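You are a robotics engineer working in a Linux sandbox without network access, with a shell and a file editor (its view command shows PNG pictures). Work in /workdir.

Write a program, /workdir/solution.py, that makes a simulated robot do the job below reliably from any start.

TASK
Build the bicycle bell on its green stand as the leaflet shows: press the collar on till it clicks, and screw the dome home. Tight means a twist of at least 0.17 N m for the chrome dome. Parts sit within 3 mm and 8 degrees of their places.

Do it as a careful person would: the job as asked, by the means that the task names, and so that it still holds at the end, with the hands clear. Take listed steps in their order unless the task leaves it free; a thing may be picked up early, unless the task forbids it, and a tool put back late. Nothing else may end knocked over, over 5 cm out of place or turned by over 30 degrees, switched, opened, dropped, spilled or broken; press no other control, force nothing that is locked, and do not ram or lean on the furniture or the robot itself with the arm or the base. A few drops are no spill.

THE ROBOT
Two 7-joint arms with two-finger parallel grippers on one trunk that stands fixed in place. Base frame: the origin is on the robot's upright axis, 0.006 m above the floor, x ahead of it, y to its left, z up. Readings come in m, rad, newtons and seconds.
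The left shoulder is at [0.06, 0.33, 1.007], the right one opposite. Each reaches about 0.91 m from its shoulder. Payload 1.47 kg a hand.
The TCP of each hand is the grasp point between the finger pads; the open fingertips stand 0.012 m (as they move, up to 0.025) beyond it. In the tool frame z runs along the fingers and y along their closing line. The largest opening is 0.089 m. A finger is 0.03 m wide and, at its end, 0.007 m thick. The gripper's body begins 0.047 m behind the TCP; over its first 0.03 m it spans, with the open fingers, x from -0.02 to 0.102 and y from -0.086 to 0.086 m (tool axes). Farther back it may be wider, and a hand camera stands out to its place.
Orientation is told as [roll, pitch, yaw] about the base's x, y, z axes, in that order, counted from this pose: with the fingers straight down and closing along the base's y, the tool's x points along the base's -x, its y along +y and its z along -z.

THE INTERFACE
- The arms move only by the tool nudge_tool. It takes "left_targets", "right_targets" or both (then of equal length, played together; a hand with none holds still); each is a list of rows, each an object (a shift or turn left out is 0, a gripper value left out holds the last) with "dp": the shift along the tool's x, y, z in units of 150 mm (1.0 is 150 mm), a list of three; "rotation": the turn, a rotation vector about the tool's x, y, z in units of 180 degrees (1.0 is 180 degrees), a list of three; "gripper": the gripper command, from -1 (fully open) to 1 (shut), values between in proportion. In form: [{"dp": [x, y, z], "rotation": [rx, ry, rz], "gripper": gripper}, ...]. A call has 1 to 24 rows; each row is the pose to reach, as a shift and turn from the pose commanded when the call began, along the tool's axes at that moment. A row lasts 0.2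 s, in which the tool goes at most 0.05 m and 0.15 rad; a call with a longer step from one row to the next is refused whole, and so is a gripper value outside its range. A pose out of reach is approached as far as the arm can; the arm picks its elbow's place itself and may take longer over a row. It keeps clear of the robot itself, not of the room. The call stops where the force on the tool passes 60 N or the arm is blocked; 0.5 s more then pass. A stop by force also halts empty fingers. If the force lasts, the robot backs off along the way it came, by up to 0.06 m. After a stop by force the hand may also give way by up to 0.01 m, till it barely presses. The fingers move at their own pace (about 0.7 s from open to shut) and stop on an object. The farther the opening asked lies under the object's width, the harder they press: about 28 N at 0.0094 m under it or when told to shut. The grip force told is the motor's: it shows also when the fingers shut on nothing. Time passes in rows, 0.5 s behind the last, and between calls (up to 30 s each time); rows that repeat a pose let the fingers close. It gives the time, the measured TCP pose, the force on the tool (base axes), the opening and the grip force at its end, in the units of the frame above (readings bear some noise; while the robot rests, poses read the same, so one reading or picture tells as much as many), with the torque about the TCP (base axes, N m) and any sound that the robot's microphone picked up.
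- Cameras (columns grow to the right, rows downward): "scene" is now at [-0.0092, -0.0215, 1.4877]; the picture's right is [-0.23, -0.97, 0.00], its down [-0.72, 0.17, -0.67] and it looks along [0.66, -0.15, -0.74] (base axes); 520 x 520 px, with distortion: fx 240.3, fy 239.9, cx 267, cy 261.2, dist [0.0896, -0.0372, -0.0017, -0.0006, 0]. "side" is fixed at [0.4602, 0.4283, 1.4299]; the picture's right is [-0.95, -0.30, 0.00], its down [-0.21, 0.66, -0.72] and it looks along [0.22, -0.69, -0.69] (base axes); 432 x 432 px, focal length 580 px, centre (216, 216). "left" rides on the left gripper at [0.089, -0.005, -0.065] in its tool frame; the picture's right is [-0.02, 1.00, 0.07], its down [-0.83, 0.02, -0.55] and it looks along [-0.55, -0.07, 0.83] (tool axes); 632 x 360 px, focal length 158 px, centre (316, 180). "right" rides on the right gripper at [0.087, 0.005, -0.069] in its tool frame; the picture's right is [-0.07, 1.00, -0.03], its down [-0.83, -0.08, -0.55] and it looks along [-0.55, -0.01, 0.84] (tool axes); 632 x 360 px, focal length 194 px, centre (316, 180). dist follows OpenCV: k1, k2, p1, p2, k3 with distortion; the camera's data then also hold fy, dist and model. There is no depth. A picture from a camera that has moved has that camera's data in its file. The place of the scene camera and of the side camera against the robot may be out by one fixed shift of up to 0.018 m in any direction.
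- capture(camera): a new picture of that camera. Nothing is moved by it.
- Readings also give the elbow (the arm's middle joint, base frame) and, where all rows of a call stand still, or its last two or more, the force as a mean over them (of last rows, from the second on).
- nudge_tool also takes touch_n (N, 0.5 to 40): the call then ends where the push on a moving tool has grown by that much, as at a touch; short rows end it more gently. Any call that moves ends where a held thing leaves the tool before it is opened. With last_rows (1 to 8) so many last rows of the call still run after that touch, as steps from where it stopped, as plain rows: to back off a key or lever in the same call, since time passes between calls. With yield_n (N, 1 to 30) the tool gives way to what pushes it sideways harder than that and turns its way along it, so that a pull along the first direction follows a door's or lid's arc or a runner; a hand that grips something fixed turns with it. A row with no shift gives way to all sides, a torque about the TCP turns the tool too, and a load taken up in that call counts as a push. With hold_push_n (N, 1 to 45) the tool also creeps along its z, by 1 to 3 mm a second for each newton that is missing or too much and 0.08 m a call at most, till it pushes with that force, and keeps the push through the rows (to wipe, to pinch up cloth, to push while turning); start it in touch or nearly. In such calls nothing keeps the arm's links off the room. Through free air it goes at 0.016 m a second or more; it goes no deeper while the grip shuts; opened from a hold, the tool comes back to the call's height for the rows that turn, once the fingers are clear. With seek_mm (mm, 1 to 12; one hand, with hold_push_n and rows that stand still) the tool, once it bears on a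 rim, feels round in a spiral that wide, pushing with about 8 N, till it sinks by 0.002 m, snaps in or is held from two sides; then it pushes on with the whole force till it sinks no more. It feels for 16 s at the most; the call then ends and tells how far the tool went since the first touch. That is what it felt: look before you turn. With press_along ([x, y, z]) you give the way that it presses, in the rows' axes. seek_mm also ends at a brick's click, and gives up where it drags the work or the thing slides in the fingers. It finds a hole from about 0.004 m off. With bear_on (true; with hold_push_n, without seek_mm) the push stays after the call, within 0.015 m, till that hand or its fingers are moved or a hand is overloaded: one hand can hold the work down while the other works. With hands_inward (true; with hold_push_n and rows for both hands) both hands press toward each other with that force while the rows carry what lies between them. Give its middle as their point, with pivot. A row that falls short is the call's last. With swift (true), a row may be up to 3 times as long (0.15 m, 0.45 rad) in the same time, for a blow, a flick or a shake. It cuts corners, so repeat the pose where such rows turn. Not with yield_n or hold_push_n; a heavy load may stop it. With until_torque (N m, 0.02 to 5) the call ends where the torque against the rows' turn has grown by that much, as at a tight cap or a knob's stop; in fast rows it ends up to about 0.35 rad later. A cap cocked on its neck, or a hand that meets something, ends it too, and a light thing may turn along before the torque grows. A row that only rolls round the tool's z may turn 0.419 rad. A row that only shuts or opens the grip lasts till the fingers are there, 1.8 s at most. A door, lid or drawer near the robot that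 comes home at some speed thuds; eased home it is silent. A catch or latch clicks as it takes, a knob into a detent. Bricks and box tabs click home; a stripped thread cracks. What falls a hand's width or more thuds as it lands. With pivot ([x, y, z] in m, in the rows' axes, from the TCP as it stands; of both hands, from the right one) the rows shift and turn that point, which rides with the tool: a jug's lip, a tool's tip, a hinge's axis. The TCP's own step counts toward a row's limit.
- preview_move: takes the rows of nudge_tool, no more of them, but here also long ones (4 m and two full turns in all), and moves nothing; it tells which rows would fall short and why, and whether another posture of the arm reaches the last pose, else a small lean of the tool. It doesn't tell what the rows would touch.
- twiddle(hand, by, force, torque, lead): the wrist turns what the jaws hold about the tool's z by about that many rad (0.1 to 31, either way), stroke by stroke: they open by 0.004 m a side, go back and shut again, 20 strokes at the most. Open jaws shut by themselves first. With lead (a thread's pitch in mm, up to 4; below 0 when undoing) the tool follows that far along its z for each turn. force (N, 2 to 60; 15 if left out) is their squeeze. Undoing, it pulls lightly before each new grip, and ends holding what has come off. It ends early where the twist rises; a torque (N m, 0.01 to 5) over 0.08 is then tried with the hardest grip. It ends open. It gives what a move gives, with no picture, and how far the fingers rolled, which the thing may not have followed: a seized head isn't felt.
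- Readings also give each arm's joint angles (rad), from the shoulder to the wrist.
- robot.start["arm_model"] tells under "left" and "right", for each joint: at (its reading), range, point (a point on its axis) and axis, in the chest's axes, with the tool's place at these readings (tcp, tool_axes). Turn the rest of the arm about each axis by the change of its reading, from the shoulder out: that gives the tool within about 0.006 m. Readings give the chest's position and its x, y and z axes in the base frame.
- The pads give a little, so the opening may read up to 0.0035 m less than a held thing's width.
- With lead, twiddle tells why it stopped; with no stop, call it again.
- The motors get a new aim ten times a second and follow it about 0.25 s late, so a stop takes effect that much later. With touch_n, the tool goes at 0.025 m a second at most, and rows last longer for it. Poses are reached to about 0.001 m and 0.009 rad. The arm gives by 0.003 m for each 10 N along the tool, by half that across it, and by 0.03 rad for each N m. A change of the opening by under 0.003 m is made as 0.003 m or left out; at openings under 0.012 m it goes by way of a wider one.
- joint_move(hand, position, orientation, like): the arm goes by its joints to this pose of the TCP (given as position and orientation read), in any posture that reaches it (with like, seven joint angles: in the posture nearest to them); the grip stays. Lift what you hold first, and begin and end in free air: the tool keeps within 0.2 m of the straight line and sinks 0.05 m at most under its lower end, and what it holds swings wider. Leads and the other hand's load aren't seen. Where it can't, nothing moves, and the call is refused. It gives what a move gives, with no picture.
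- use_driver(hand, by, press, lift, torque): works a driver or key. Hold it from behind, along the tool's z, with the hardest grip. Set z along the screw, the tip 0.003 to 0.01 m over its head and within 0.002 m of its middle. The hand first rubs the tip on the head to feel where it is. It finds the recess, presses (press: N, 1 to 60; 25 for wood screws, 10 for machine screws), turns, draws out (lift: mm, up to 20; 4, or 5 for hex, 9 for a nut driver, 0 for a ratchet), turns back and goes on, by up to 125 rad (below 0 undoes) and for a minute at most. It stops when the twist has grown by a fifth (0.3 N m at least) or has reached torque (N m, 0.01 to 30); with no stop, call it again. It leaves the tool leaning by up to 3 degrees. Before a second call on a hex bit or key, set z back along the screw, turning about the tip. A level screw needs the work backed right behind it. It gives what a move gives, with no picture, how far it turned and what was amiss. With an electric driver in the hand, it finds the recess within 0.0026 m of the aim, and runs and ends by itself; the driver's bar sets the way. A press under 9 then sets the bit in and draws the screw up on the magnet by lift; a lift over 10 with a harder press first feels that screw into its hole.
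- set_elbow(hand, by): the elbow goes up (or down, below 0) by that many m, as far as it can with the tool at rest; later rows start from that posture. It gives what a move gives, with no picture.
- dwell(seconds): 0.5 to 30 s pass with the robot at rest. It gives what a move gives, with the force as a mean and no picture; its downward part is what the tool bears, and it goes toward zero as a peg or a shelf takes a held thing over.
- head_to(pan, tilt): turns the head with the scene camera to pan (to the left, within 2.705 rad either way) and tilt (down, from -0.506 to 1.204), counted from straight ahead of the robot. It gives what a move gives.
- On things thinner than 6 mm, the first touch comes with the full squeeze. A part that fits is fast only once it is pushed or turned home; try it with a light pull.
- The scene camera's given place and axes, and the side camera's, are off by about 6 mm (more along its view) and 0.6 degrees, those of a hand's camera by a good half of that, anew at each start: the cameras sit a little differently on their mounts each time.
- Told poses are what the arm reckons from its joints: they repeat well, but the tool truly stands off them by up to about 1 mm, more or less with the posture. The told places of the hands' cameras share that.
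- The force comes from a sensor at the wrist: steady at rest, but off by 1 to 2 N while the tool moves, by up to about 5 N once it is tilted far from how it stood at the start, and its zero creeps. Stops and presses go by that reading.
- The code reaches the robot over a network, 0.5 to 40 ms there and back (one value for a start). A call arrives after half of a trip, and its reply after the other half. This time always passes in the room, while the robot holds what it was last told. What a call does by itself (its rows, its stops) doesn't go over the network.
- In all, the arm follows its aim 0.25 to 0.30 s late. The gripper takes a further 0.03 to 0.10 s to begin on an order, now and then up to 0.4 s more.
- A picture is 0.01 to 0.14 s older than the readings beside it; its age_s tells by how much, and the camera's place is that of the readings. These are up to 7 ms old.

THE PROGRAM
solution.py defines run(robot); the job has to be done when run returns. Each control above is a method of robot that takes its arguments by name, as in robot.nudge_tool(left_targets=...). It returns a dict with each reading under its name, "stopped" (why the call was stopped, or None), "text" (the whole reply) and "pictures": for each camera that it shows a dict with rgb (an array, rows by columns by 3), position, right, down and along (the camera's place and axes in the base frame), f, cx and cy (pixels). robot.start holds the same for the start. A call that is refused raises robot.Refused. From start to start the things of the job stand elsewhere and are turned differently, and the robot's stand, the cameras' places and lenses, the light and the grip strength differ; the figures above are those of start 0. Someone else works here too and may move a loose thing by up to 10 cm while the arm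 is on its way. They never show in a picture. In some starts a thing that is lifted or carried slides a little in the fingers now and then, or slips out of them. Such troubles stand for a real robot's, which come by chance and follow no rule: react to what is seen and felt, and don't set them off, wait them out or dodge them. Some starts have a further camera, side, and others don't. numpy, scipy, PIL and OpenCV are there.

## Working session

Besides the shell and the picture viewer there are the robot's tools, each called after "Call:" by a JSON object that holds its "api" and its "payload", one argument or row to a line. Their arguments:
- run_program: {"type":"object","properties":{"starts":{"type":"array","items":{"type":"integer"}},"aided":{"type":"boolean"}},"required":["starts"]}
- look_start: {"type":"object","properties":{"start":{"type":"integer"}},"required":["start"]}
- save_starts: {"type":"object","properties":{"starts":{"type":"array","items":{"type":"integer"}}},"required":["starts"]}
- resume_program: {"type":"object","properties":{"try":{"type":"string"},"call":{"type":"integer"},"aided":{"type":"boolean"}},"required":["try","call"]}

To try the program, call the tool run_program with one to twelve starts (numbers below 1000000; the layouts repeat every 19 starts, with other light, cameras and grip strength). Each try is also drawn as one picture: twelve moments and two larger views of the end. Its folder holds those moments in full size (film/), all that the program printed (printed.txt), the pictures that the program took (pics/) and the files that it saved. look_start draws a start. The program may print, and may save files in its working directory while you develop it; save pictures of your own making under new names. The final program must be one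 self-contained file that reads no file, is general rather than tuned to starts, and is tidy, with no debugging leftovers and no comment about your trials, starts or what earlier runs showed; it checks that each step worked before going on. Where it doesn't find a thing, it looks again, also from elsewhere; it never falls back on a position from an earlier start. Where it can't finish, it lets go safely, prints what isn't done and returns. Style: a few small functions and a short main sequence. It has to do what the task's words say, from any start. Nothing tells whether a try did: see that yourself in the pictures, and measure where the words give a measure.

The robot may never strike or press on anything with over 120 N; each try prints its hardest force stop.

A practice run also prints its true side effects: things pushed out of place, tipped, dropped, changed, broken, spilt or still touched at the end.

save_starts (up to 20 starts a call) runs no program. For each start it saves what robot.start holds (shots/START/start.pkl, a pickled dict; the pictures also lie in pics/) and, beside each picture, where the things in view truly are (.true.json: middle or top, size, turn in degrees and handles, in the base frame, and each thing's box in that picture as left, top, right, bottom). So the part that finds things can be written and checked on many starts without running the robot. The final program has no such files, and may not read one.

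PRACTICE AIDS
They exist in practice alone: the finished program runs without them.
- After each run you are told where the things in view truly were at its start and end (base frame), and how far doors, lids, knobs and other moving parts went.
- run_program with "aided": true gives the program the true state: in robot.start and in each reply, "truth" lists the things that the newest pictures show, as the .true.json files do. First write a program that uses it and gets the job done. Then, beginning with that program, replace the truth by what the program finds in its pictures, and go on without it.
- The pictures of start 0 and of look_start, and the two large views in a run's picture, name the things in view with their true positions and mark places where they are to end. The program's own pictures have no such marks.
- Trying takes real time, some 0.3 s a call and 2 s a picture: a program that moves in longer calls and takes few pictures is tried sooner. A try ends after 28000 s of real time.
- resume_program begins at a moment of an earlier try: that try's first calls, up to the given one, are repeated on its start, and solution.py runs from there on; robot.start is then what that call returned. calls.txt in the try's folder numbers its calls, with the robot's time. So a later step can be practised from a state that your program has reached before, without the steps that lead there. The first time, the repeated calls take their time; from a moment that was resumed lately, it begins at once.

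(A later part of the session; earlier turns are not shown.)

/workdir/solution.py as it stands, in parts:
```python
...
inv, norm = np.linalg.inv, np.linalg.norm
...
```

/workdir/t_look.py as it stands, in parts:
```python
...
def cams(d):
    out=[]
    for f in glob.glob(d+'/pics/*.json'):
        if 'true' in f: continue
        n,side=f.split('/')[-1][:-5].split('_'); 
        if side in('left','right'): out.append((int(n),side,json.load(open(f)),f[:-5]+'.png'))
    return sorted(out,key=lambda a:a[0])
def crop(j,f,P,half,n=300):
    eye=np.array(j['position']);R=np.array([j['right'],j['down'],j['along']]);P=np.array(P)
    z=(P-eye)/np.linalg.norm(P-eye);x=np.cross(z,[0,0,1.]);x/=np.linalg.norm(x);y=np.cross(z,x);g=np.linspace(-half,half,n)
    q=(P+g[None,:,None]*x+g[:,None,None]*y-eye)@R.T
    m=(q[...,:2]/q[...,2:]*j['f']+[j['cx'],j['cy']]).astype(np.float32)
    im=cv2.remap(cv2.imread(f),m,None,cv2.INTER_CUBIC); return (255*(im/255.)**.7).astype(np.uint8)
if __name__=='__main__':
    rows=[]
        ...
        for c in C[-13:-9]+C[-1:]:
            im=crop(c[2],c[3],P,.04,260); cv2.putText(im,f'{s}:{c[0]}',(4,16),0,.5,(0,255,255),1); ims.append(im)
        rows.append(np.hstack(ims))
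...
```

Call:
{"api": "run_program", "payload": {
  "starts": [141,142,143,144,145,146,148,150,153,154,2020,2055]
}}

```text
start 141: the program ran to its end; ended at 1803 s after 867 calls; force stops 0; side effects: none; picture: runs/078_start141/film.png
truly, at the start (base frame, m): thumb lever middle [0.555, 0.147, 0.761], turned -133.0 degrees; lever spring middle [0.66, 0.217, 0.76], turned -75.0 degrees; cog middle [0.584, 0.197, 0.76], turned -98.0 degrees; spinner middle [0.635, 0.252, 0.76], turned 67.0 degrees; striker ring middle [0.624, 0.023, 0.76], turned -82.0 degrees; striker ring middle [0.637, -0.027, 0.76], turned 120.0 degrees; collar middle [0.7, 0.043, 0.76], turned -75.0 degrees; chrome dome middle [0.71, -0.134, 0.749], turned -88.0 degrees; black lock nut middle [0.495, 0.398, 0.757], turned -75.0 degrees; lock washer middle [0.471, 0.449, 0.758], turned -75.0 degrees; hub cone middle [0.553, 0.413, 0.759], turned -75.0 degrees; bell base middle [0.645, 0.121, 0.796], turned -75.0 degrees; snap ring middle [0.525, 0.483, 0.758], turned -75.0 degrees; bicycle bell board middle [0.642, 0.12, 0.75], turned -75.0 degrees; driver middle [0.62, 0.441, 0.76], turned -75.0 degrees
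truly, at the end (base frame, m): thumb lever middle [0.622, 0.124, 0.825], turned -75.0 degrees; lever spring middle [0.628, 0.118, 0.821], turned -170.0 degrees; cog middle [0.651, 0.107, 0.82], turned -103.0 degrees; spinner middle [0.648, 0.121, 0.825], turned -73.0 degrees; striker ring middle [0.652, 0.104, 0.831], turned -78.0 degrees; striker ring middle [0.643, 0.137, 0.831], turned 123.0 degrees; collar middle [0.648, 0.121, 0.834], turned -75.0 degrees; chrome dome middle [0.648, 0.121, 0.834], turned -89.0 degrees; lock washer middle [0.471, 0.449, 0.758], turned -75.0 degrees; hub cone middle [0.553, 0.413, 0.759], turned -75.0 degrees; snap ring middle [0.525, 0.483, 0.758], turned -75.0 degrees; hub sprocket middle [0.485, 0.566, 0.758], turned -75.0 degrees; driver middle [0.62, 0.441, 0.76], turned -75.0 degrees; ball cage middle [0.602, 0.521, 0.758], turned -75.0 degrees; ball ring middle [0.578, 0.602, 0.755], turned -75.0 degrees; axle stand middle [0.522, 0.692, 0.811], turned -75.0 degrees
Trouble: the lever does not go down its pin
The bell is built.

start 142: the program ran to its end; ended at 1354 s after 676 calls; force stops 0; side effects: none; picture: runs/078_start142/film.png
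truly, at the start (base frame, m): thumb lever middle [0.701, 0.059, 0.771], turned -27.0 degrees; lever spring middle [0.643, 0.285, 0.765], turned -166.0 degrees; cog middle [0.581, 0.251, 0.771], turned 88.0 degrees; spinner middle [0.512, 0.331, 0.771], turned -119.0 degrees; striker ring middle [0.617, 0.087, 0.771], turned -92.0 degrees; striker ring middle [0.629, 0.039, 0.771], turned -64.0 degrees; collar middle [0.701, 0.094, 0.765], turned -164.0 degrees; chrome dome middle [0.685, -0.045, 0.768], turned -63.0 degrees; black lock nut middle [0.492, 0.469, 0.769], turned -76.0 degrees; hub cone middle [0.549, 0.483, 0.77], turned -76.0 degrees; lock washer middle [0.469, 0.519, 0.77], turned -76.0 degrees; snap ring middle [0.521, 0.551, 0.77], turned -76.0 degrees; driver middle [0.614, 0.51, 0.771], turned -76.0 degrees; bell base middle [0.639, 0.179, 0.805], turned -76.0 degrees; bicycle bell board middle [0.635, 0.178, 0.761], turned -76.0 degrees; ball cage middle [0.597, 0.587, 0.763], turned -76.0 degrees
truly, at the end (base frame, m): thumb lever middle [0.616, 0.182, 0.832], turned -77.0 degrees; lever spring middle [0.622, 0.176, 0.828], turned -152.0 degrees; cog middle [0.643, 0.165, 0.827], turned 87.0 degrees; spinner middle [0.64, 0.179, 0.832], turned -77.0 degrees; striker ring middle [0.636, 0.194, 0.838], turned -40.0 degrees; striker ring middle [0.643, 0.163, 0.838], turned -67.0 degrees; collar middle [0.64, 0.178, 0.84], turned 160.0 degrees; chrome dome middle [0.64, 0.178, 0.84], turned -55.0 degrees; black lock nut middle [0.492, 0.469, 0.769], turned -76.0 degrees; lock washer middle [0.469, 0.519, 0.77], turned -76.0 degrees; hub cone middle [0.549, 0.483, 0.77], turned -76.0 degrees; snap ring middle [0.521, 0.551, 0.77], turned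 -76.0 degrees; hub sprocket middle [0.483, 0.633, 0.769], turned -76.0 degrees; driver middle [0.614, 0.51, 0.771], turned -76.0 degrees; ball cage middle [0.597, 0.587, 0.763], turned -76.0 degrees; ball ring middle [0.574, 0.668, 0.767], turned -76.0 degrees
The bell is built.

start 143: the program ran to its end; ended at 1327 s after 654 calls; force stops 0; side effects: none; picture: runs/078_start143/film.png
truly, at the start (base frame, m): thumb lever middle [0.511, -0.299, 0.766], turned -88.0 degrees; lever spring middle [0.696, -0.096, 0.766], turned -93.0 degrees; cog middle [0.617, -0.076, 0.766], turned 33.0 degrees; spinner middle [0.527, -0.205, 0.766], turned -51.0 degrees; striker ring middle [0.567, -0.252, 0.766], turned -111.0 degrees; striker ring middle [0.554, -0.304, 0.766], turned -114.0 degrees; collar middle [0.645, -0.271, 0.765], turned -104.0 degrees; chrome dome middle [0.6, -0.401, 0.767], turned -31.0 degrees; bell base middle [0.635, -0.175, 0.803], turned -104.0 degrees; black lock nut middle [0.635, 0.136, 0.763], turned -104.0 degrees; bicycle bell board middle [0.631, -0.174, 0.755], turned -104.0 degrees; hub cone middle [0.694, 0.121, 0.764], turned -104.0 degrees; lock washer middle [0.639, 0.193, 0.764], turned -104.0 degrees; snap ring middle [0.703, 0.198, 0.764], turned -104.0 degrees; driver middle [0.767, 0.113, 0.765], turned -104.0 degrees
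truly, at the end (base frame, m): thumb lever middle [0.616, -0.159, 0.833], turned -104.0 degrees; lever spring middle [0.618, -0.168, 0.828], turned -84.0 degrees; cog middle [0.633, -0.189, 0.827], turned 15.0 degrees; spinner middle [0.637, -0.175, 0.833], turned -105.0 degrees; striker ring middle [0.642, -0.158, 0.839], turned -144.0 degrees; striker ring middle [0.633, -0.192, 0.839], turned -142.0 degrees; collar middle [0.637, -0.175, 0.841], turned -104.0 degrees; chrome dome middle [0.637, -0.175, 0.841], turned 66.0 degrees; lock washer middle [0.639, 0.193, 0.764], turned -104.0 degrees; black lock nut middle [0.635, 0.136, 0.763], turned -104.0 degrees; hub cone middle [0.694, 0.121, 0.764], turned -104.0 degrees; snap ring middle [0.703, 0.198, 0.764], turned -104.0 degrees; hub sprocket middle [0.708, 0.291, 0.763], turned -104.0 degrees; driver middle [0.767, 0.113, 0.765], turned -104.0 degrees; ball cage middle [0.79, 0.193, 0.765], turned -104.0 degrees; ball ring middle [0.809, 0.278, 0.761], turned -104.0 degrees
The bell is built.

start 144: the program ran to its end; ended at 1581 s after 787 calls; force stops 0; side effects: none; picture: runs/078_start144/film.png
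truly, at the start (base frame, m): thumb lever middle [0.647, 0.007, 0.766], turned 45.0 degrees; lever spring middle [0.746, -0.077, 0.765], turned -98.0 degrees; cog middle [0.669, -0.066, 0.765], turned 43.0 degrees; spinner middle [0.664, 0.088, 0.753], turned -125.0 degrees; striker ring middle [0.639, -0.238, 0.765], turned 102.0 degrees; striker ring middle [0.631, -0.289, 0.765], turned 98.0 degrees; collar middle [0.715, -0.249, 0.765], turned -98.0 degrees; chrome dome middle [0.712, -0.429, 0.754], turned -19.0 degrees; black lock nut middle [0.666, 0.159, 0.763], turned -98.0 degrees; lock washer middle [0.665, 0.214, 0.764], turned -98.0 degrees; hub cone middle [0.725, 0.15, 0.764], turned -98.0 degrees; bell base middle [0.696, -0.158, 0.801], turned -98.0 degrees; snap ring middle [0.727, 0.225, 0.764], turned -98.0 degrees; bicycle bell board middle [0.692, -0.157, 0.755], turned -98.0 degrees; driver middle [0.797, 0.149, 0.765], turned -98.0 degrees; hub sprocket middle [0.722, 0.316, 0.763], turned -98.0 degrees
truly, at the end (base frame, m): thumb lever middle [0.676, -0.145, 0.829], turned -98.0 degrees; lever spring middle [0.679, -0.153, 0.825], turned -145.0 degrees; cog middle [0.695, -0.172, 0.824], turned 17.0 degrees; spinner middle [0.697, -0.159, 0.829], turned -99.0 degrees; striker ring middle [0.699, -0.141, 0.835], turned 99.0 degrees; collar middle [0.698, -0.159, 0.837], turned -93.0 degrees; chrome dome middle [0.698, -0.159, 0.838], turned -130.0 degrees; black lock nut middle [0.666, 0.159, 0.763], turned -98.0 degrees; hub cone middle [0.725, 0.15, 0.764], turned -98.0 degrees; snap ring middle [0.727, 0.225, 0.764], turned -98.0 degrees; hub sprocket middle [0.722, 0.316, 0.763], turned -98.0 degrees; driver middle [0.797,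 0.149, 0.765], turned -98.0 degrees; ball cage middle [0.812, 0.229, 0.757], turned -98.0 degrees; ball ring middle [0.821, 0.313, 0.76], turned -98.0 degrees; axle stand middle [0.805, 0.416, 0.816], turned -98.0 degrees; hub gear board middle [0.776, 0.417, 0.755], turned -98.0 degrees
Trouble: the spring slipped out of the fingers
Trouble: the jaws closed to 4 mm on a part of 12 mm
The bell is built.

start 145: the program ran to its end; ended at 1349 s after 680 calls; force stops 0; side effects: none; picture: runs/078_start145/film.png
truly, at the start (base frame, m): thumb lever middle [0.511, 0.084, 0.748], turned -107.0 degrees; cog middle [0.61, -0.006, 0.76], turned -20.0 degrees; spinner middle [0.552, -0.23, 0.748], turned 84.0 degrees; striker ring middle [0.625, -0.169, 0.76], turned 101.0 degrees; striker ring middle [0.631, -0.216, 0.76], turned -81.0 degrees; collar middle [0.682, -0.16, 0.754], turned 152.0 degrees; chrome dome middle [0.618, -0.323, 0.755], turned -138.0 degrees; black lock nut middle [0.543, 0.213, 0.759], turned -84.0 degrees; lock washer middle [0.527, 0.268, 0.76], turned -84.0 degrees; hub cone middle [0.604, 0.22, 0.761], turned -84.0 degrees; snap ring middle [0.586, 0.295, 0.76], turned -84.0 degrees; driver middle [0.676, 0.238, 0.762], turned -84.0 degrees; bell base middle [0.657, -0.083, 0.793], turned -83.0 degrees; hub sprocket middle [0.558, 0.385, 0.76], turned -84.0 degrees; bicycle bell board middle [0.653, -0.083, 0.75], turned -83.0 degrees; ball cage middle [0.67, 0.321, 0.76], turned -84.0 degrees
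truly, at the end (base frame, m): thumb lever middle [0.635, -0.077, 0.82], turned -86.0 degrees; lever spring middle [0.639, -0.084, 0.815], turned 177.0 degrees; cog middle [0.658, -0.098, 0.814], turned -29.0 degrees; spinner middle [0.657, -0.085, 0.819], turned 95.0 degrees; striker ring middle [0.659, -0.101, 0.825], turned 97.0 degrees; collar middle [0.657, -0.085, 0.827], turned -119.0 degrees; chrome dome middle [0.657, -0.085, 0.827], turned 17.0 degrees; lock washer middle [0.527, 0.268, 0.76], turned -84.0 degrees; black lock nut middle [0.543, 0.213, 0.759], turned -84.0 degrees; hub cone middle [0.604, 0.22, 0.761], turned -84.0 degrees; snap ring middle [0.586, 0.295, 0.76], turned -84.0 degrees; hub sprocket middle [0.558, 0.385, 0.76], turned -84.0 degrees; driver middle [0.676, 0.238, 0.762], turned -84.0 degrees; ball cage middle [0.67, 0.321, 0.76], turned -84.0 degrees; ball ring middle [0.657, 0.408, 0.757], turned -84.0 degrees; axle stand middle [0.614, 0.506, 0.814], turned -84.0 degrees
The bell is built.

start 146: the program ran to its end; ended at 1353 s after 648 calls; force stops 0; side effects: none; picture: runs/078_start146/film.png
truly, at the start (base frame, m): thumb lever middle [0.614, 0.009, 0.769], turned 115.0 degrees; lever spring middle [0.692, -0.13, 0.769], turned -101.0 degrees; cog middle [0.618, -0.115, 0.769], turned -155.0 degrees; spinner middle [0.566, -0.095, 0.769], turned 177.0 degrees; striker ring middle [0.58, -0.281, 0.769], turned -115.0 degrees; striker ring middle [0.57, -0.33, 0.769], turned -93.0 degrees; chrome dome middle [0.664, -0.342, 0.77], turned 81.0 degrees; black lock nut middle [0.615, 0.123, 0.766], turned -97.0 degrees; lock washer middle [0.613, 0.177, 0.767], turned -97.0 degrees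; hub cone middle [0.673, 0.116, 0.768], turned -97.0 degrees; snap ring middle [0.672, 0.188, 0.767], turned -97.0 degrees; bell base middle [0.639, -0.206, 0.803], turned -101.0 degrees; driver middle [0.743, 0.116, 0.769], turned -97.0 degrees; bicycle bell board middle [0.636, -0.206, 0.759], turned -101.0 degrees; ball cage middle [0.755, 0.194, 0.768], turned -97.0 degrees; hub sprocket middle [0.667, 0.277, 0.767], turned -97.0 degrees
truly, at the end (base frame, m): thumb lever middle [0.617, -0.193, 0.831], turned -102.0 degrees; lever spring middle [0.62, -0.201, 0.827], turned -132.0 degrees; cog middle [0.634, -0.22, 0.826], turned -161.0 degrees; spinner middle [0.637, -0.207, 0.831], turned 77.0 degrees; striker ring middle [0.64, -0.191, 0.837], turned -146.0 degrees; striker ring middle [0.633, -0.224, 0.837], turned -139.0 degrees; chrome dome middle [0.637, -0.207, 0.839], turned -90.0 degrees; black lock nut middle [0.615, 0.123, 0.766], turned -97.0 degrees; lock washer middle [0.613, 0.177, 0.767], turned -97.0 degrees; hub cone middle [0.673, 0.116, 0.768], turned -97.0 degrees; snap ring middle [0.672, 0.188, 0.767], turned -97.0 degrees; hub sprocket middle [0.667, 0.277, 0.767], turned -97.0 degrees; driver middle [0.743, 0.116, 0.769], turned -97.0 degrees; ball cage middle [0.755, 0.194, 0.768], turned -97.0 degrees; ball ring middle [0.763, 0.276, 0.764], turned -97.0 degrees; axle stand middle [0.745, 0.376, 0.818], turned -97.0 degrees
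The bell is built.

start 148: the program ran to its end; ended at 1403 s after 710 calls; force stops 0; side effects: none; picture: runs/078_start148/film.png
truly, at the start (base frame, m): thumb lever middle [0.61, -0.115, 0.758], turned 144.0 degrees; lever spring middle [0.748, -0.07, 0.757], turned -94.0 degrees; cog middle [0.669, -0.064, 0.757], turned 84.0 degrees; spinner middle [0.693, -0.303, 0.757], turned 100.0 degrees; striker ring middle [0.65, -0.242, 0.757], turned 100.0 degrees; striker ring middle [0.647, -0.295, 0.757], turned -84.0 degrees; collar middle [0.729, -0.248, 0.757], turned -94.0 degrees; chrome dome middle [0.723, -0.374, 0.758], turned -88.0 degrees; black lock nut middle [0.651, 0.157, 0.754], turned -94.0 degrees; lock washer middle [0.646, 0.213, 0.755], turned -94.0 degrees; hub cone middle [0.711, 0.153, 0.755], turned -94.0 degrees; snap ring middle [0.707, 0.227, 0.755], turned -94.0 degrees; hub sprocket middle [0.696, 0.318, 0.754], turned -94.0 degrees; driver middle [0.783, 0.157, 0.756], turned -94.0 degrees; bell base middle [0.703, -0.156, 0.793], turned -94.0 degrees; ball cage middle [0.792, 0.237, 0.756], turned -94.0 degrees
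truly, at the end (base frame, m): thumb lever middle [0.682, -0.146, 0.823], turned -92.0 degrees; lever spring middle [0.686, -0.154, 0.818], turned -110.0 degrees; cog middle [0.704, -0.171, 0.817], turned 79.0 degrees; spinner middle [0.705, -0.157, 0.823], turned 87.0 degrees; striker ring middle [0.707, -0.139, 0.829], turned 100.0 degrees; striker ring middle [0.705, -0.174, 0.829], turned -85.0 degrees; collar middle [0.705, -0.157, 0.831], turned -93.0 degrees; chrome dome middle [0.705, -0.157, 0.831], turned -178.0 degrees; lock washer middle [0.646, 0.213, 0.755], turned -94.0 degrees; black lock nut middle [0.651, 0.157, 0.754], turned -94.0 degrees; hub cone middle [0.711, 0.153, 0.755], turned -94.0 degrees; snap ring middle [0.707, 0.227, 0.755], turned -94.0 degrees; hub sprocket middle [0.696, 0.318, 0.754], turned -94.0 degrees; driver middle [0.783, 0.157, 0.756], turned -94.0 degrees; ball cage middle [0.792, 0.237, 0.756], turned -94.0 degrees; ball ring middle [0.795, 0.322, 0.752], turned -94.0 degrees
Trouble: the stand cannot be measured
The bell is built.

start 150: the program ran to its end; ended at 1963 s after 936 calls; force stops 0; side effects: none; picture: runs/078_start150/film.png
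truly, at the start (base frame, m): thumb lever middle [0.551, -0.139, 0.755], turned 172.0 degrees; lever spring middle [0.676, -0.001, 0.754], turned 122.0 degrees; cog middle [0.605, -0.002, 0.754], turned -99.0 degrees; spinner middle [0.64, 0.152, 0.74], turned 160.0 degrees; striker ring middle [0.604, -0.164, 0.754], turned -96.0 degrees; striker ring middle [0.605, -0.211, 0.754], turned -86.0 degrees; collar middle [0.684, -0.142, 0.748], turned 154.0 degrees; chrome dome middle [0.659, -0.315, 0.75], turned -142.0 degrees; bell base middle [0.643, -0.082, 0.787], turned -89.0 degrees; bicycle bell board middle [0.64, -0.082, 0.745], turned -89.0 degrees; black lock nut middle [0.566, 0.214, 0.754], turned -89.0 degrees; lock washer middle [0.555, 0.27, 0.755], turned -89.0 degrees; hub cone middle [0.627, 0.215, 0.755], turned -89.0 degrees
truly, at the end (base frame, m): thumb lever middle [0.624, -0.074, 0.813], turned -89.0 degrees; lever spring middle [0.628, -0.081, 0.809], turned -83.0 degrees; cog middle [0.646, -0.096, 0.808], turned -102.0 degrees; spinner middle [0.646, -0.083, 0.813], turned -89.0 degrees; striker ring middle [0.646, -0.067, 0.819], turned -96.0 degrees; striker ring middle [0.647, -0.099, 0.819], turned -130.0 degrees; collar middle [0.646, -0.083, 0.821], turned 161.0 degrees; chrome dome middle [0.646, -0.083, 0.821], turned 104.0 degrees; black lock nut middle [0.566, 0.214, 0.754], turned -89.0 degrees; hub cone middle [0.627, 0.215, 0.755], turned -89.0 degrees; snap ring middle [0.616, 0.291, 0.755], turned -89.0 degrees; hub sprocket middle [0.596, 0.382, 0.754], turned -89.0 degrees; driver middle [0.699, 0.227, 0.756], turned -89.0 degrees; ball cage middle [0.701, 0.309, 0.748], turned -89.0 degrees; ball ring middle [0.696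, 0.396, 0.752], turned -89.0 degrees; axle stand middle [0.663, 0.498, 0.809], turned -89.0 degrees
Trouble: the spring slipped out of the fingers
Trouble: the spinner slipped out of the fingers
Trouble: the spinner slipped out of the fingers
The bell is built.

start 153: the program ran to its end; ended at 1387 s after 705 calls; force stops 0; side effects: none; picture: runs/078_start153/film.png
truly, at the start (base frame, m): thumb lever middle [0.604, 0.05, 0.755], turned -35.0 degrees; lever spring middle [0.752, 0.052, 0.758], turned 93.0 degrees; cog middle [0.664, 0.061, 0.764], turned 42.0 degrees; spinner middle [0.579, -0.052, 0.752], turned -103.0 degrees; striker ring middle [0.649, -0.106, 0.764], turned -99.0 degrees; striker ring middle [0.646, -0.155, 0.764], turned -94.0 degrees; collar middle [0.724, -0.132, 0.758], turned 100.0 degrees; chrome dome middle [0.675, -0.27, 0.759], turned 90.0 degrees; black lock nut middle [0.643, 0.298, 0.762], turned -93.0 degrees; lock washer middle [0.637, 0.351, 0.763], turned -93.0 degrees; bell base middle [0.697, -0.024, 0.798], turned -93.0 degrees; hub cone middle [0.701, 0.294, 0.763], turned -93.0 degrees; bicycle bell board middle [0.694, -0.024, 0.754], turned -93.0 degrees
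truly, at the end (base frame, m): thumb lever middle [0.677, -0.015, 0.826], turned -92.0 degrees; lever spring middle [0.681, -0.022, 0.821], turned 92.0 degrees; cog middle [0.699, -0.038, 0.82], turned 47.0 degrees; spinner middle [0.699, -0.025, 0.825], turned -89.0 degrees; striker ring middle [0.698, -0.008, 0.831], turned -78.0 degrees; striker ring middle [0.699, -0.042, 0.831], turned -109.0 degrees; collar middle [0.699, -0.025, 0.833], turned 97.0 degrees; chrome dome middle [0.699, -0.025, 0.834], turned 118.0 degrees; black lock nut middle [0.643, 0.298, 0.762], turned -93.0 degrees; lock washer middle [0.637, 0.351, 0.763], turned -93.0 degrees; hub cone middle [0.701, 0.294, 0.763], turned -93.0 degrees; snap ring middle [0.696, 0.366, 0.763], turned -93.0 degrees; hub sprocket middle [0.684, 0.453, 0.762], turned -93.0 degrees; driver middle [0.77, 0.3, 0.764], turned -93.0 degrees; ball cage middle [0.777, 0.377, 0.756], turned -93.0 degrees; ball ring middle [0.779, 0.459, 0.76], turned -93.0 degrees
The bell is built.

start 154: the program ran to its end; ended at 1365 s after 662 calls; force stops 0; side effects: none; picture: runs/078_start154/film.png
truly, at the start (base frame, m): thumb lever middle [0.611, 0.049, 0.759], turned -175.0 degrees; lever spring middle [0.682, -0.127, 0.77], turned 141.0 degrees; cog middle [0.613, -0.117, 0.77], turned -116.0 degrees; spinner middle [0.704, -0.037, 0.77], turned -151.0 degrees; striker ring middle [0.586, -0.273, 0.77], turned -84.0 degrees; striker ring middle [0.579, -0.319, 0.77], turned 96.0 degrees; collar middle [0.655, -0.283, 0.77], turned 82.0 degrees; chrome dome middle [0.687, -0.366, 0.771], turned -40.0 degrees; black lock nut middle [0.609, 0.119, 0.77], turned -96.0 degrees;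 bell base middle [0.637, -0.201, 0.802], turned -98.0 degrees; hub cone middle [0.669, 0.113, 0.771], turned -96.0 degrees; bicycle bell board middle [0.634, -0.2, 0.761], turned -98.0 degrees; snap ring middle [0.666, 0.188, 0.771], turned -96.0 degrees; hub sprocket middle [0.658, 0.278, 0.77], turned -96.0 degrees; driver middle [0.74, 0.116, 0.772], turned -96.0 degrees; ball cage middle [0.751, 0.196, 0.764], turned -96.0 degrees
truly, at the end (base frame, m): thumb lever middle [0.613, -0.189, 0.828], turned -100.0 degrees; lever spring middle [0.615, -0.197, 0.824], turned 154.0 degrees; cog middle [0.63, -0.214, 0.823], turned -120.0 degrees; spinner middle [0.632, -0.202, 0.828], turned -100.0 degrees; striker ring middle [0.635, -0.186, 0.833], turned -85.0 degrees; striker ring middle [0.63, -0.217, 0.833], turned 94.0 degrees; collar middle [0.632, -0.202, 0.835], turned 80.0 degrees; chrome dome middle [0.632, -0.202, 0.836], turned -21.0 degrees; lock washer middle [0.605, 0.174, 0.771], turned -96.0 degrees; black lock nut middle [0.609, 0.119, 0.77], turned -96.0 degrees; hub cone middle [0.669, 0.113, 0.771], turned -96.0 degrees; snap ring middle [0.666, 0.188, 0.771], turned -96.0 degrees; hub sprocket middle [0.658, 0.278, 0.77], turned -96.0 degrees; driver middle [0.74, 0.116, 0.772], turned -96.0 degrees; ball cage middle [0.751, 0.196, 0.764], turned -96.0 degrees; ball ring middle [0.757, 0.28, 0.768], turned -96.0 degrees
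The bell is built.

start 2020: the program ran to its end; ended at 1760 s after 858 calls; force stops 0; side effects: none; picture: runs/078_start2020/film.png
truly, at the start (base frame, m): thumb lever middle [0.597, -0.025, 0.745], turned -33.0 degrees; lever spring middle [0.693, 0.116, 0.754], turned -168.0 degrees; cog middle [0.624, 0.099, 0.754], turned -112.0 degrees; spinner middle [0.75, 0.079, 0.754], turned -101.0 degrees; striker ring middle [0.658, -0.059, 0.754], turned 115.0 degrees; striker ring middle [0.669, -0.105, 0.754], turned 121.0 degrees; collar middle [0.716, -0.056, 0.748], turned 91.0 degrees; chrome dome middle [0.788, -0.123, 0.755], turned 61.0 degrees; black lock nut middle [0.537, 0.322, 0.754], turned -77.0 degrees; bell base middle [0.678, 0.029, 0.786], turned -76.0 degrees; lock washer middle [0.515, 0.375, 0.755], turned -77.0 degrees; hub cone middle [0.598, 0.336, 0.755], turned -77.0 degrees; bicycle bell board middle [0.675, 0.028, 0.744], turned -76.0 degrees; snap ring middle [0.571, 0.408, 0.755], turned -77.0 degrees; driver middle [0.667, 0.362, 0.756], turned -77.0 degrees
truly, at the end (base frame, m): thumb lever middle [0.658, 0.033, 0.813], turned -78.0 degrees; lever spring middle [0.663, 0.026, 0.809], turned -171.0 degrees; cog middle [0.684, 0.016, 0.808], turned -113.0 degrees; spinner middle [0.681, 0.029, 0.813], turned -80.0 degrees; striker ring middle [0.679, 0.044, 0.818], turned 110.0 degrees; striker ring middle [0.684, 0.014, 0.818], turned 116.0 degrees; collar middle [0.681, 0.028, 0.82], turned 93.0 degrees; chrome dome middle [0.681, 0.028, 0.821], turned 10.0 degrees; black lock nut middle [0.537, 0.322, 0.754], turned -77.0 degrees; lock washer middle [0.515, 0.375, 0.755], turned -77.0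 degrees; hub cone middle [0.598, 0.336, 0.755], turned -77.0 degrees; snap ring middle [0.571, 0.408, 0.755], turned -77.0 degrees; hub sprocket middle [0.533, 0.495, 0.754], turned -77.0 degrees; driver middle [0.667, 0.362, 0.756], turned -77.0 degrees; ball cage middle [0.652, 0.444, 0.756], turned -77.0 degrees; ball ring middle [0.629, 0.529, 0.751], turned -77.0 degrees
Trouble: the lever slipped out of the fingers
Trouble: the left arm did not get home (stopped (right hand): the held thing left the tool; the commanded pose is now the measured one)
Trouble: the lever slipped out of the fingers
The bell is built.

start 2055: the program ran to its end; ended at 1515 s after 720 calls; force stops 0; side effects: none; picture: runs/078_start2055/film.png
truly, at the start (base frame, m): thumb lever middle [0.7, 0.335, 0.759], turned -153.0 degrees; lever spring middle [0.693, 0.216, 0.759], turned -78.0 degrees; cog middle [0.619, 0.201, 0.759], turned -157.0 degrees; spinner middle [0.547, 0.143, 0.743], turned 93.0 degrees; striker ring middle [0.649, 0.032, 0.759], turned -93.0 degrees; striker ring middle [0.659, -0.017, 0.759], turned -60.0 degrees; collar middle [0.723, 0.047, 0.759], turned -78.0 degrees; chrome dome middle [0.625, -0.098, 0.757], turned -120.0 degrees; black lock nut middle [0.538, 0.416, 0.757], turned -78.0 degrees; lock washer middle [0.518, 0.467, 0.758], turned -78.0 degrees; hub cone middle [0.596, 0.428, 0.758], turned -78.0 degrees; bell base middle [0.674, 0.125, 0.794], turned -78.0 degrees; bicycle bell board middle [0.671, 0.124, 0.749], turned -78.0 degrees
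truly, at the end (base frame, m): thumb lever middle [0.649, 0.128, 0.822], turned -79.0 degrees; lever spring middle [0.655, 0.121, 0.817], turned -86.0 degrees; cog middle [0.675, 0.11, 0.816], turned -166.0 degrees; spinner middle [0.672, 0.123, 0.822], turned -77.0 degrees; striker ring middle [0.668, 0.14, 0.827], turned -168.0 degrees; striker ring middle [0.676, 0.107, 0.827], turned -88.0 degrees; collar middle [0.672, 0.123, 0.83], turned -79.0 degrees; chrome dome middle [0.672, 0.123, 0.83], turned 32.0 degrees; black lock nut middle [0.538, 0.416, 0.757], turned -78.0 degrees; hub cone middle [0.596, 0.428, 0.758], turned -78.0 degrees; snap ring middle [0.572, 0.497, 0.758], turned -78.0 degrees; hub sprocket middle [0.537, 0.58, 0.757], turned -78.0 degrees; driver middle [0.663, 0.451, 0.759], turned -78.0 degrees; ball cage middle [0.649, 0.53, 0.759], turned -78.0 degrees; ball ring middle [0.629, 0.611, 0.755], turned -78.0 degrees; axle stand middle [0.58, 0.701, 0.809], turned -78.0 degrees
The bell is built.
```

```bash
cd /workdir && cmp solution.py old/final_v31.py && echo same; cat > t_look3.py <<'E'
from t_look import *
import sys
def sheet(run,items,out):
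    rows=[]
    for s,P in items:
        C=[c for c in cams(f'runs/{run}_start{s}') if np.linalg.norm(np.array(c[2]['position'])-P)<.17]
        ims=[]
        for c in C:
            im=crop(c[2],c[3],P,.04,240).astype(int)
            if ((im[...,2]-im[...,1]>70)).mean()>.012: ims.append((c,im.astype(np.uint8)))
        ims=ims[-4:]+[(C[-1],crop(C[-1][2],C[-1][3],P,.04,240))]
        for c,im in ims: cv2.putText(im,f'{s}:{c[0]}',(4,16),0,.5,(0,255,255),1)
        rows.append(np.hstack([im for _,im in ims]))
    cv2.imwrite(out,np.vstack(rows))
if __name__=='__main__': sheet(sys.argv[1],eval(sys.argv[2]),'v/chk.png')
E
python3 t_look3.py 078 "((144,(.697,-.159,.83)),(145,(.657,-.085,.82)),(146,(.637,-.207,.832)))"; sed -n 1,60p src/c_vision.py; cat runs/078_start148/pics/$(ls runs/078_start148/pics | grep json | sed -n 5p); ls runs/078_start148/pics | grep png | head -44 | tr '\n' ' '
```

```text
same


# ---------------------------------------------------------------- pictures

CONTRASTS = np.array([[0.33, 0.34, 0.33], [1, -1, 0], [0.35, 0.35, -0.7]], np.float32)
TINTS = np.array([[0.33, 0.34, 0.33], [1, -1, 0], [0, 1, -1]], np.float32)
GLARE = 5.45


def camera_pose(picture):
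    pose = shift(*1000 * np.array(picture["position"]))
    pose[:3, :3] = np.transpose([picture["right"], picture["down"], picture["along"]])
    return pose


def sample(image, pixels, how=cv2.INTER_LINEAR):
    """The image's values at an array of (column, row) places."""
    flat = pixels.reshape(-1, 2).astype(np.float32)
    padded = np.vstack([flat, np.zeros((1000 - len(flat) % 1000, 2), np.float32)]).reshape(-1, 1000, 2)
    values = cv2.remap(image, padded, None, how, borderMode=cv2.BORDER_REPLICATE)
    return values.reshape(-1, *image.shape[2:])[:len(flat)].reshape(*pixels.shape[:-1], *image.shape[2:])


class View:
    """A picture from a hand's camera."""

    def __init__(self, picture, hand):
        self.hand, self.rgb, self.focal = hand, picture["rgb"], picture["f"]
        self.centre = np.array([picture["cx"], picture["cy"]]) - 0.5
        self.told_tool = camera_pose(picture) @ inv(hand.told_mount)
        self.opening = hand.opening
        self.contrasts = cv2.GaussianBlur(self.rgb.astype(np.float32) @ CONTRASTS.T, (0, 0), 0.7)
        self.tints = np.log(self.rgb.astype(np.float32) + 8) @ TINTS.T
        self.likeness = {}

    @property
    def tool(self):
        return shift(*self.hand.arm_error) @ self.told_tool

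    @property
    def camera(self):
        return self.tool @ self.hand.mount

    def pixels(self, points, pose=np.eye(4)):
        local = apply(inv(self.camera) @ pose, points)
        return self.centre + self.focal * local[..., :2] / local[..., 2:].clip(1)

    def shows(self, points, screens=()):
        """Which of the points are in the picture, and hidden neither by the jaws nor by the screens."""
        pixels = self.pixels(points)
        shown = ((pixels > 3) & (pixels < np.array(self.rgb.shape[1::-1]) - (4, 50))).all(1)
        for shape, pose in [(jaw_shape(max(0, round(self.opening - 1))), self.tool @ shift(z=0.6)), *screens]:
            shown[shown] = ~shape.hides(apply(inv(pose), points[shown]), apply(inv(pose), at(self.camera)))
        return shown

    def tints_at(self, points, screens=()):
        """Brightness, red over green and green over blue (as logarithms); masked where out of sight."""
        hidden = ~self.shows(points.reshape(-1, 3), screens)
        return np.ma.array(sample(self.tints, self.pixels(points)), mask=hidden.repeat(3))

{"position": [0.655, 0.1966, 1.1683], "right": [0.0024, -0.9978, -0.0667], "down": [-0.994, 0.0049, -0.1092], "along": [0.1093, 0.0666, -0.9918], "f": 161.9, "cx": 316.0, "cy": 180.0, "age_s": 0.039}000_left.png 000_right.png 000_scene.png 000_side.png 008_left.png 011_left.png 017_right.png 020_right.png 030_left.png 034_left.png 038_left.png 041_left.png 045_left.png 049_left.png 052_left.png 058_right.png 061_right.png 065_right.png 068_right.png 072_right.png 075_right.png 079_right.png 086_left.png 089_left.png 094_right.png 098_right.png 107_left.png 110_left.png 114_left.png 117_left.png 120_left.png 124_left.png 127_left.png 132_right.png 135_right.png 138_right.png 142_right.png 145_right.png 148_right.png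 152_right.png 155_right.png 158_right.png 162_right.png 165_right.png 
```

View /workdir/v/chk.png

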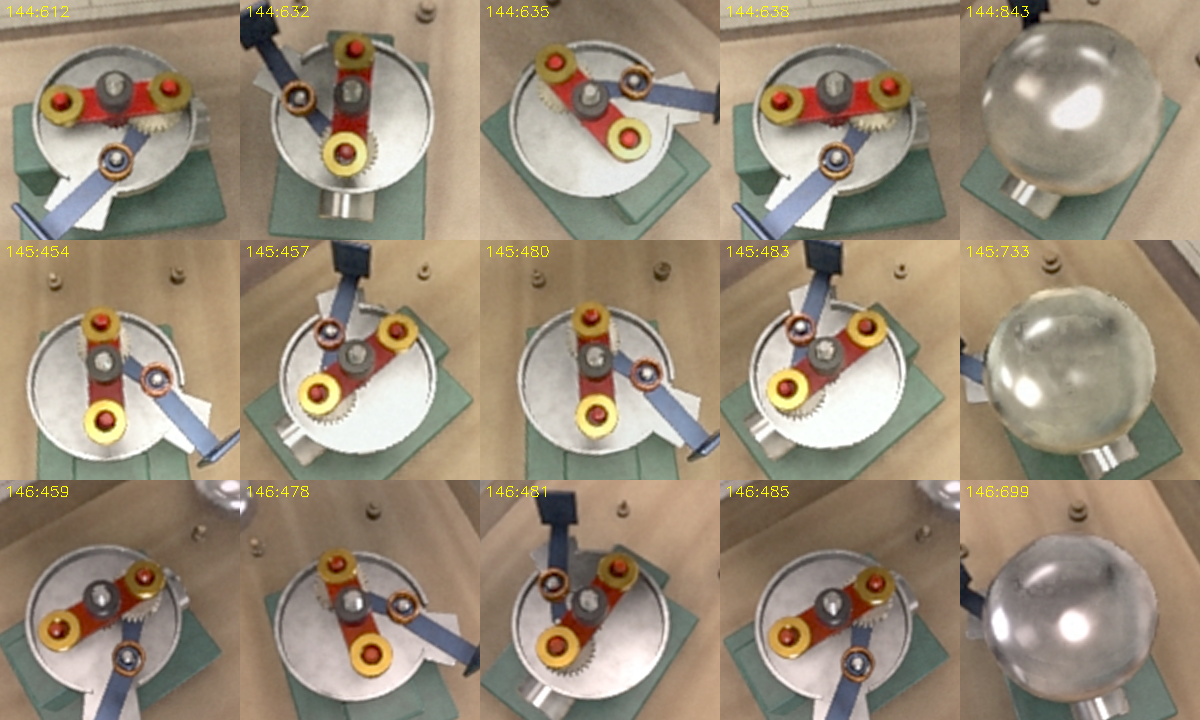

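```bash
cd /workdir && cmp solution.py old/final_v31.py && echo same && wc -l solution.py && grep -n "open(\|np.load\|imwrite\|pickle\|truth" solution.py | head
```

```text
same
1918 solution.py
```

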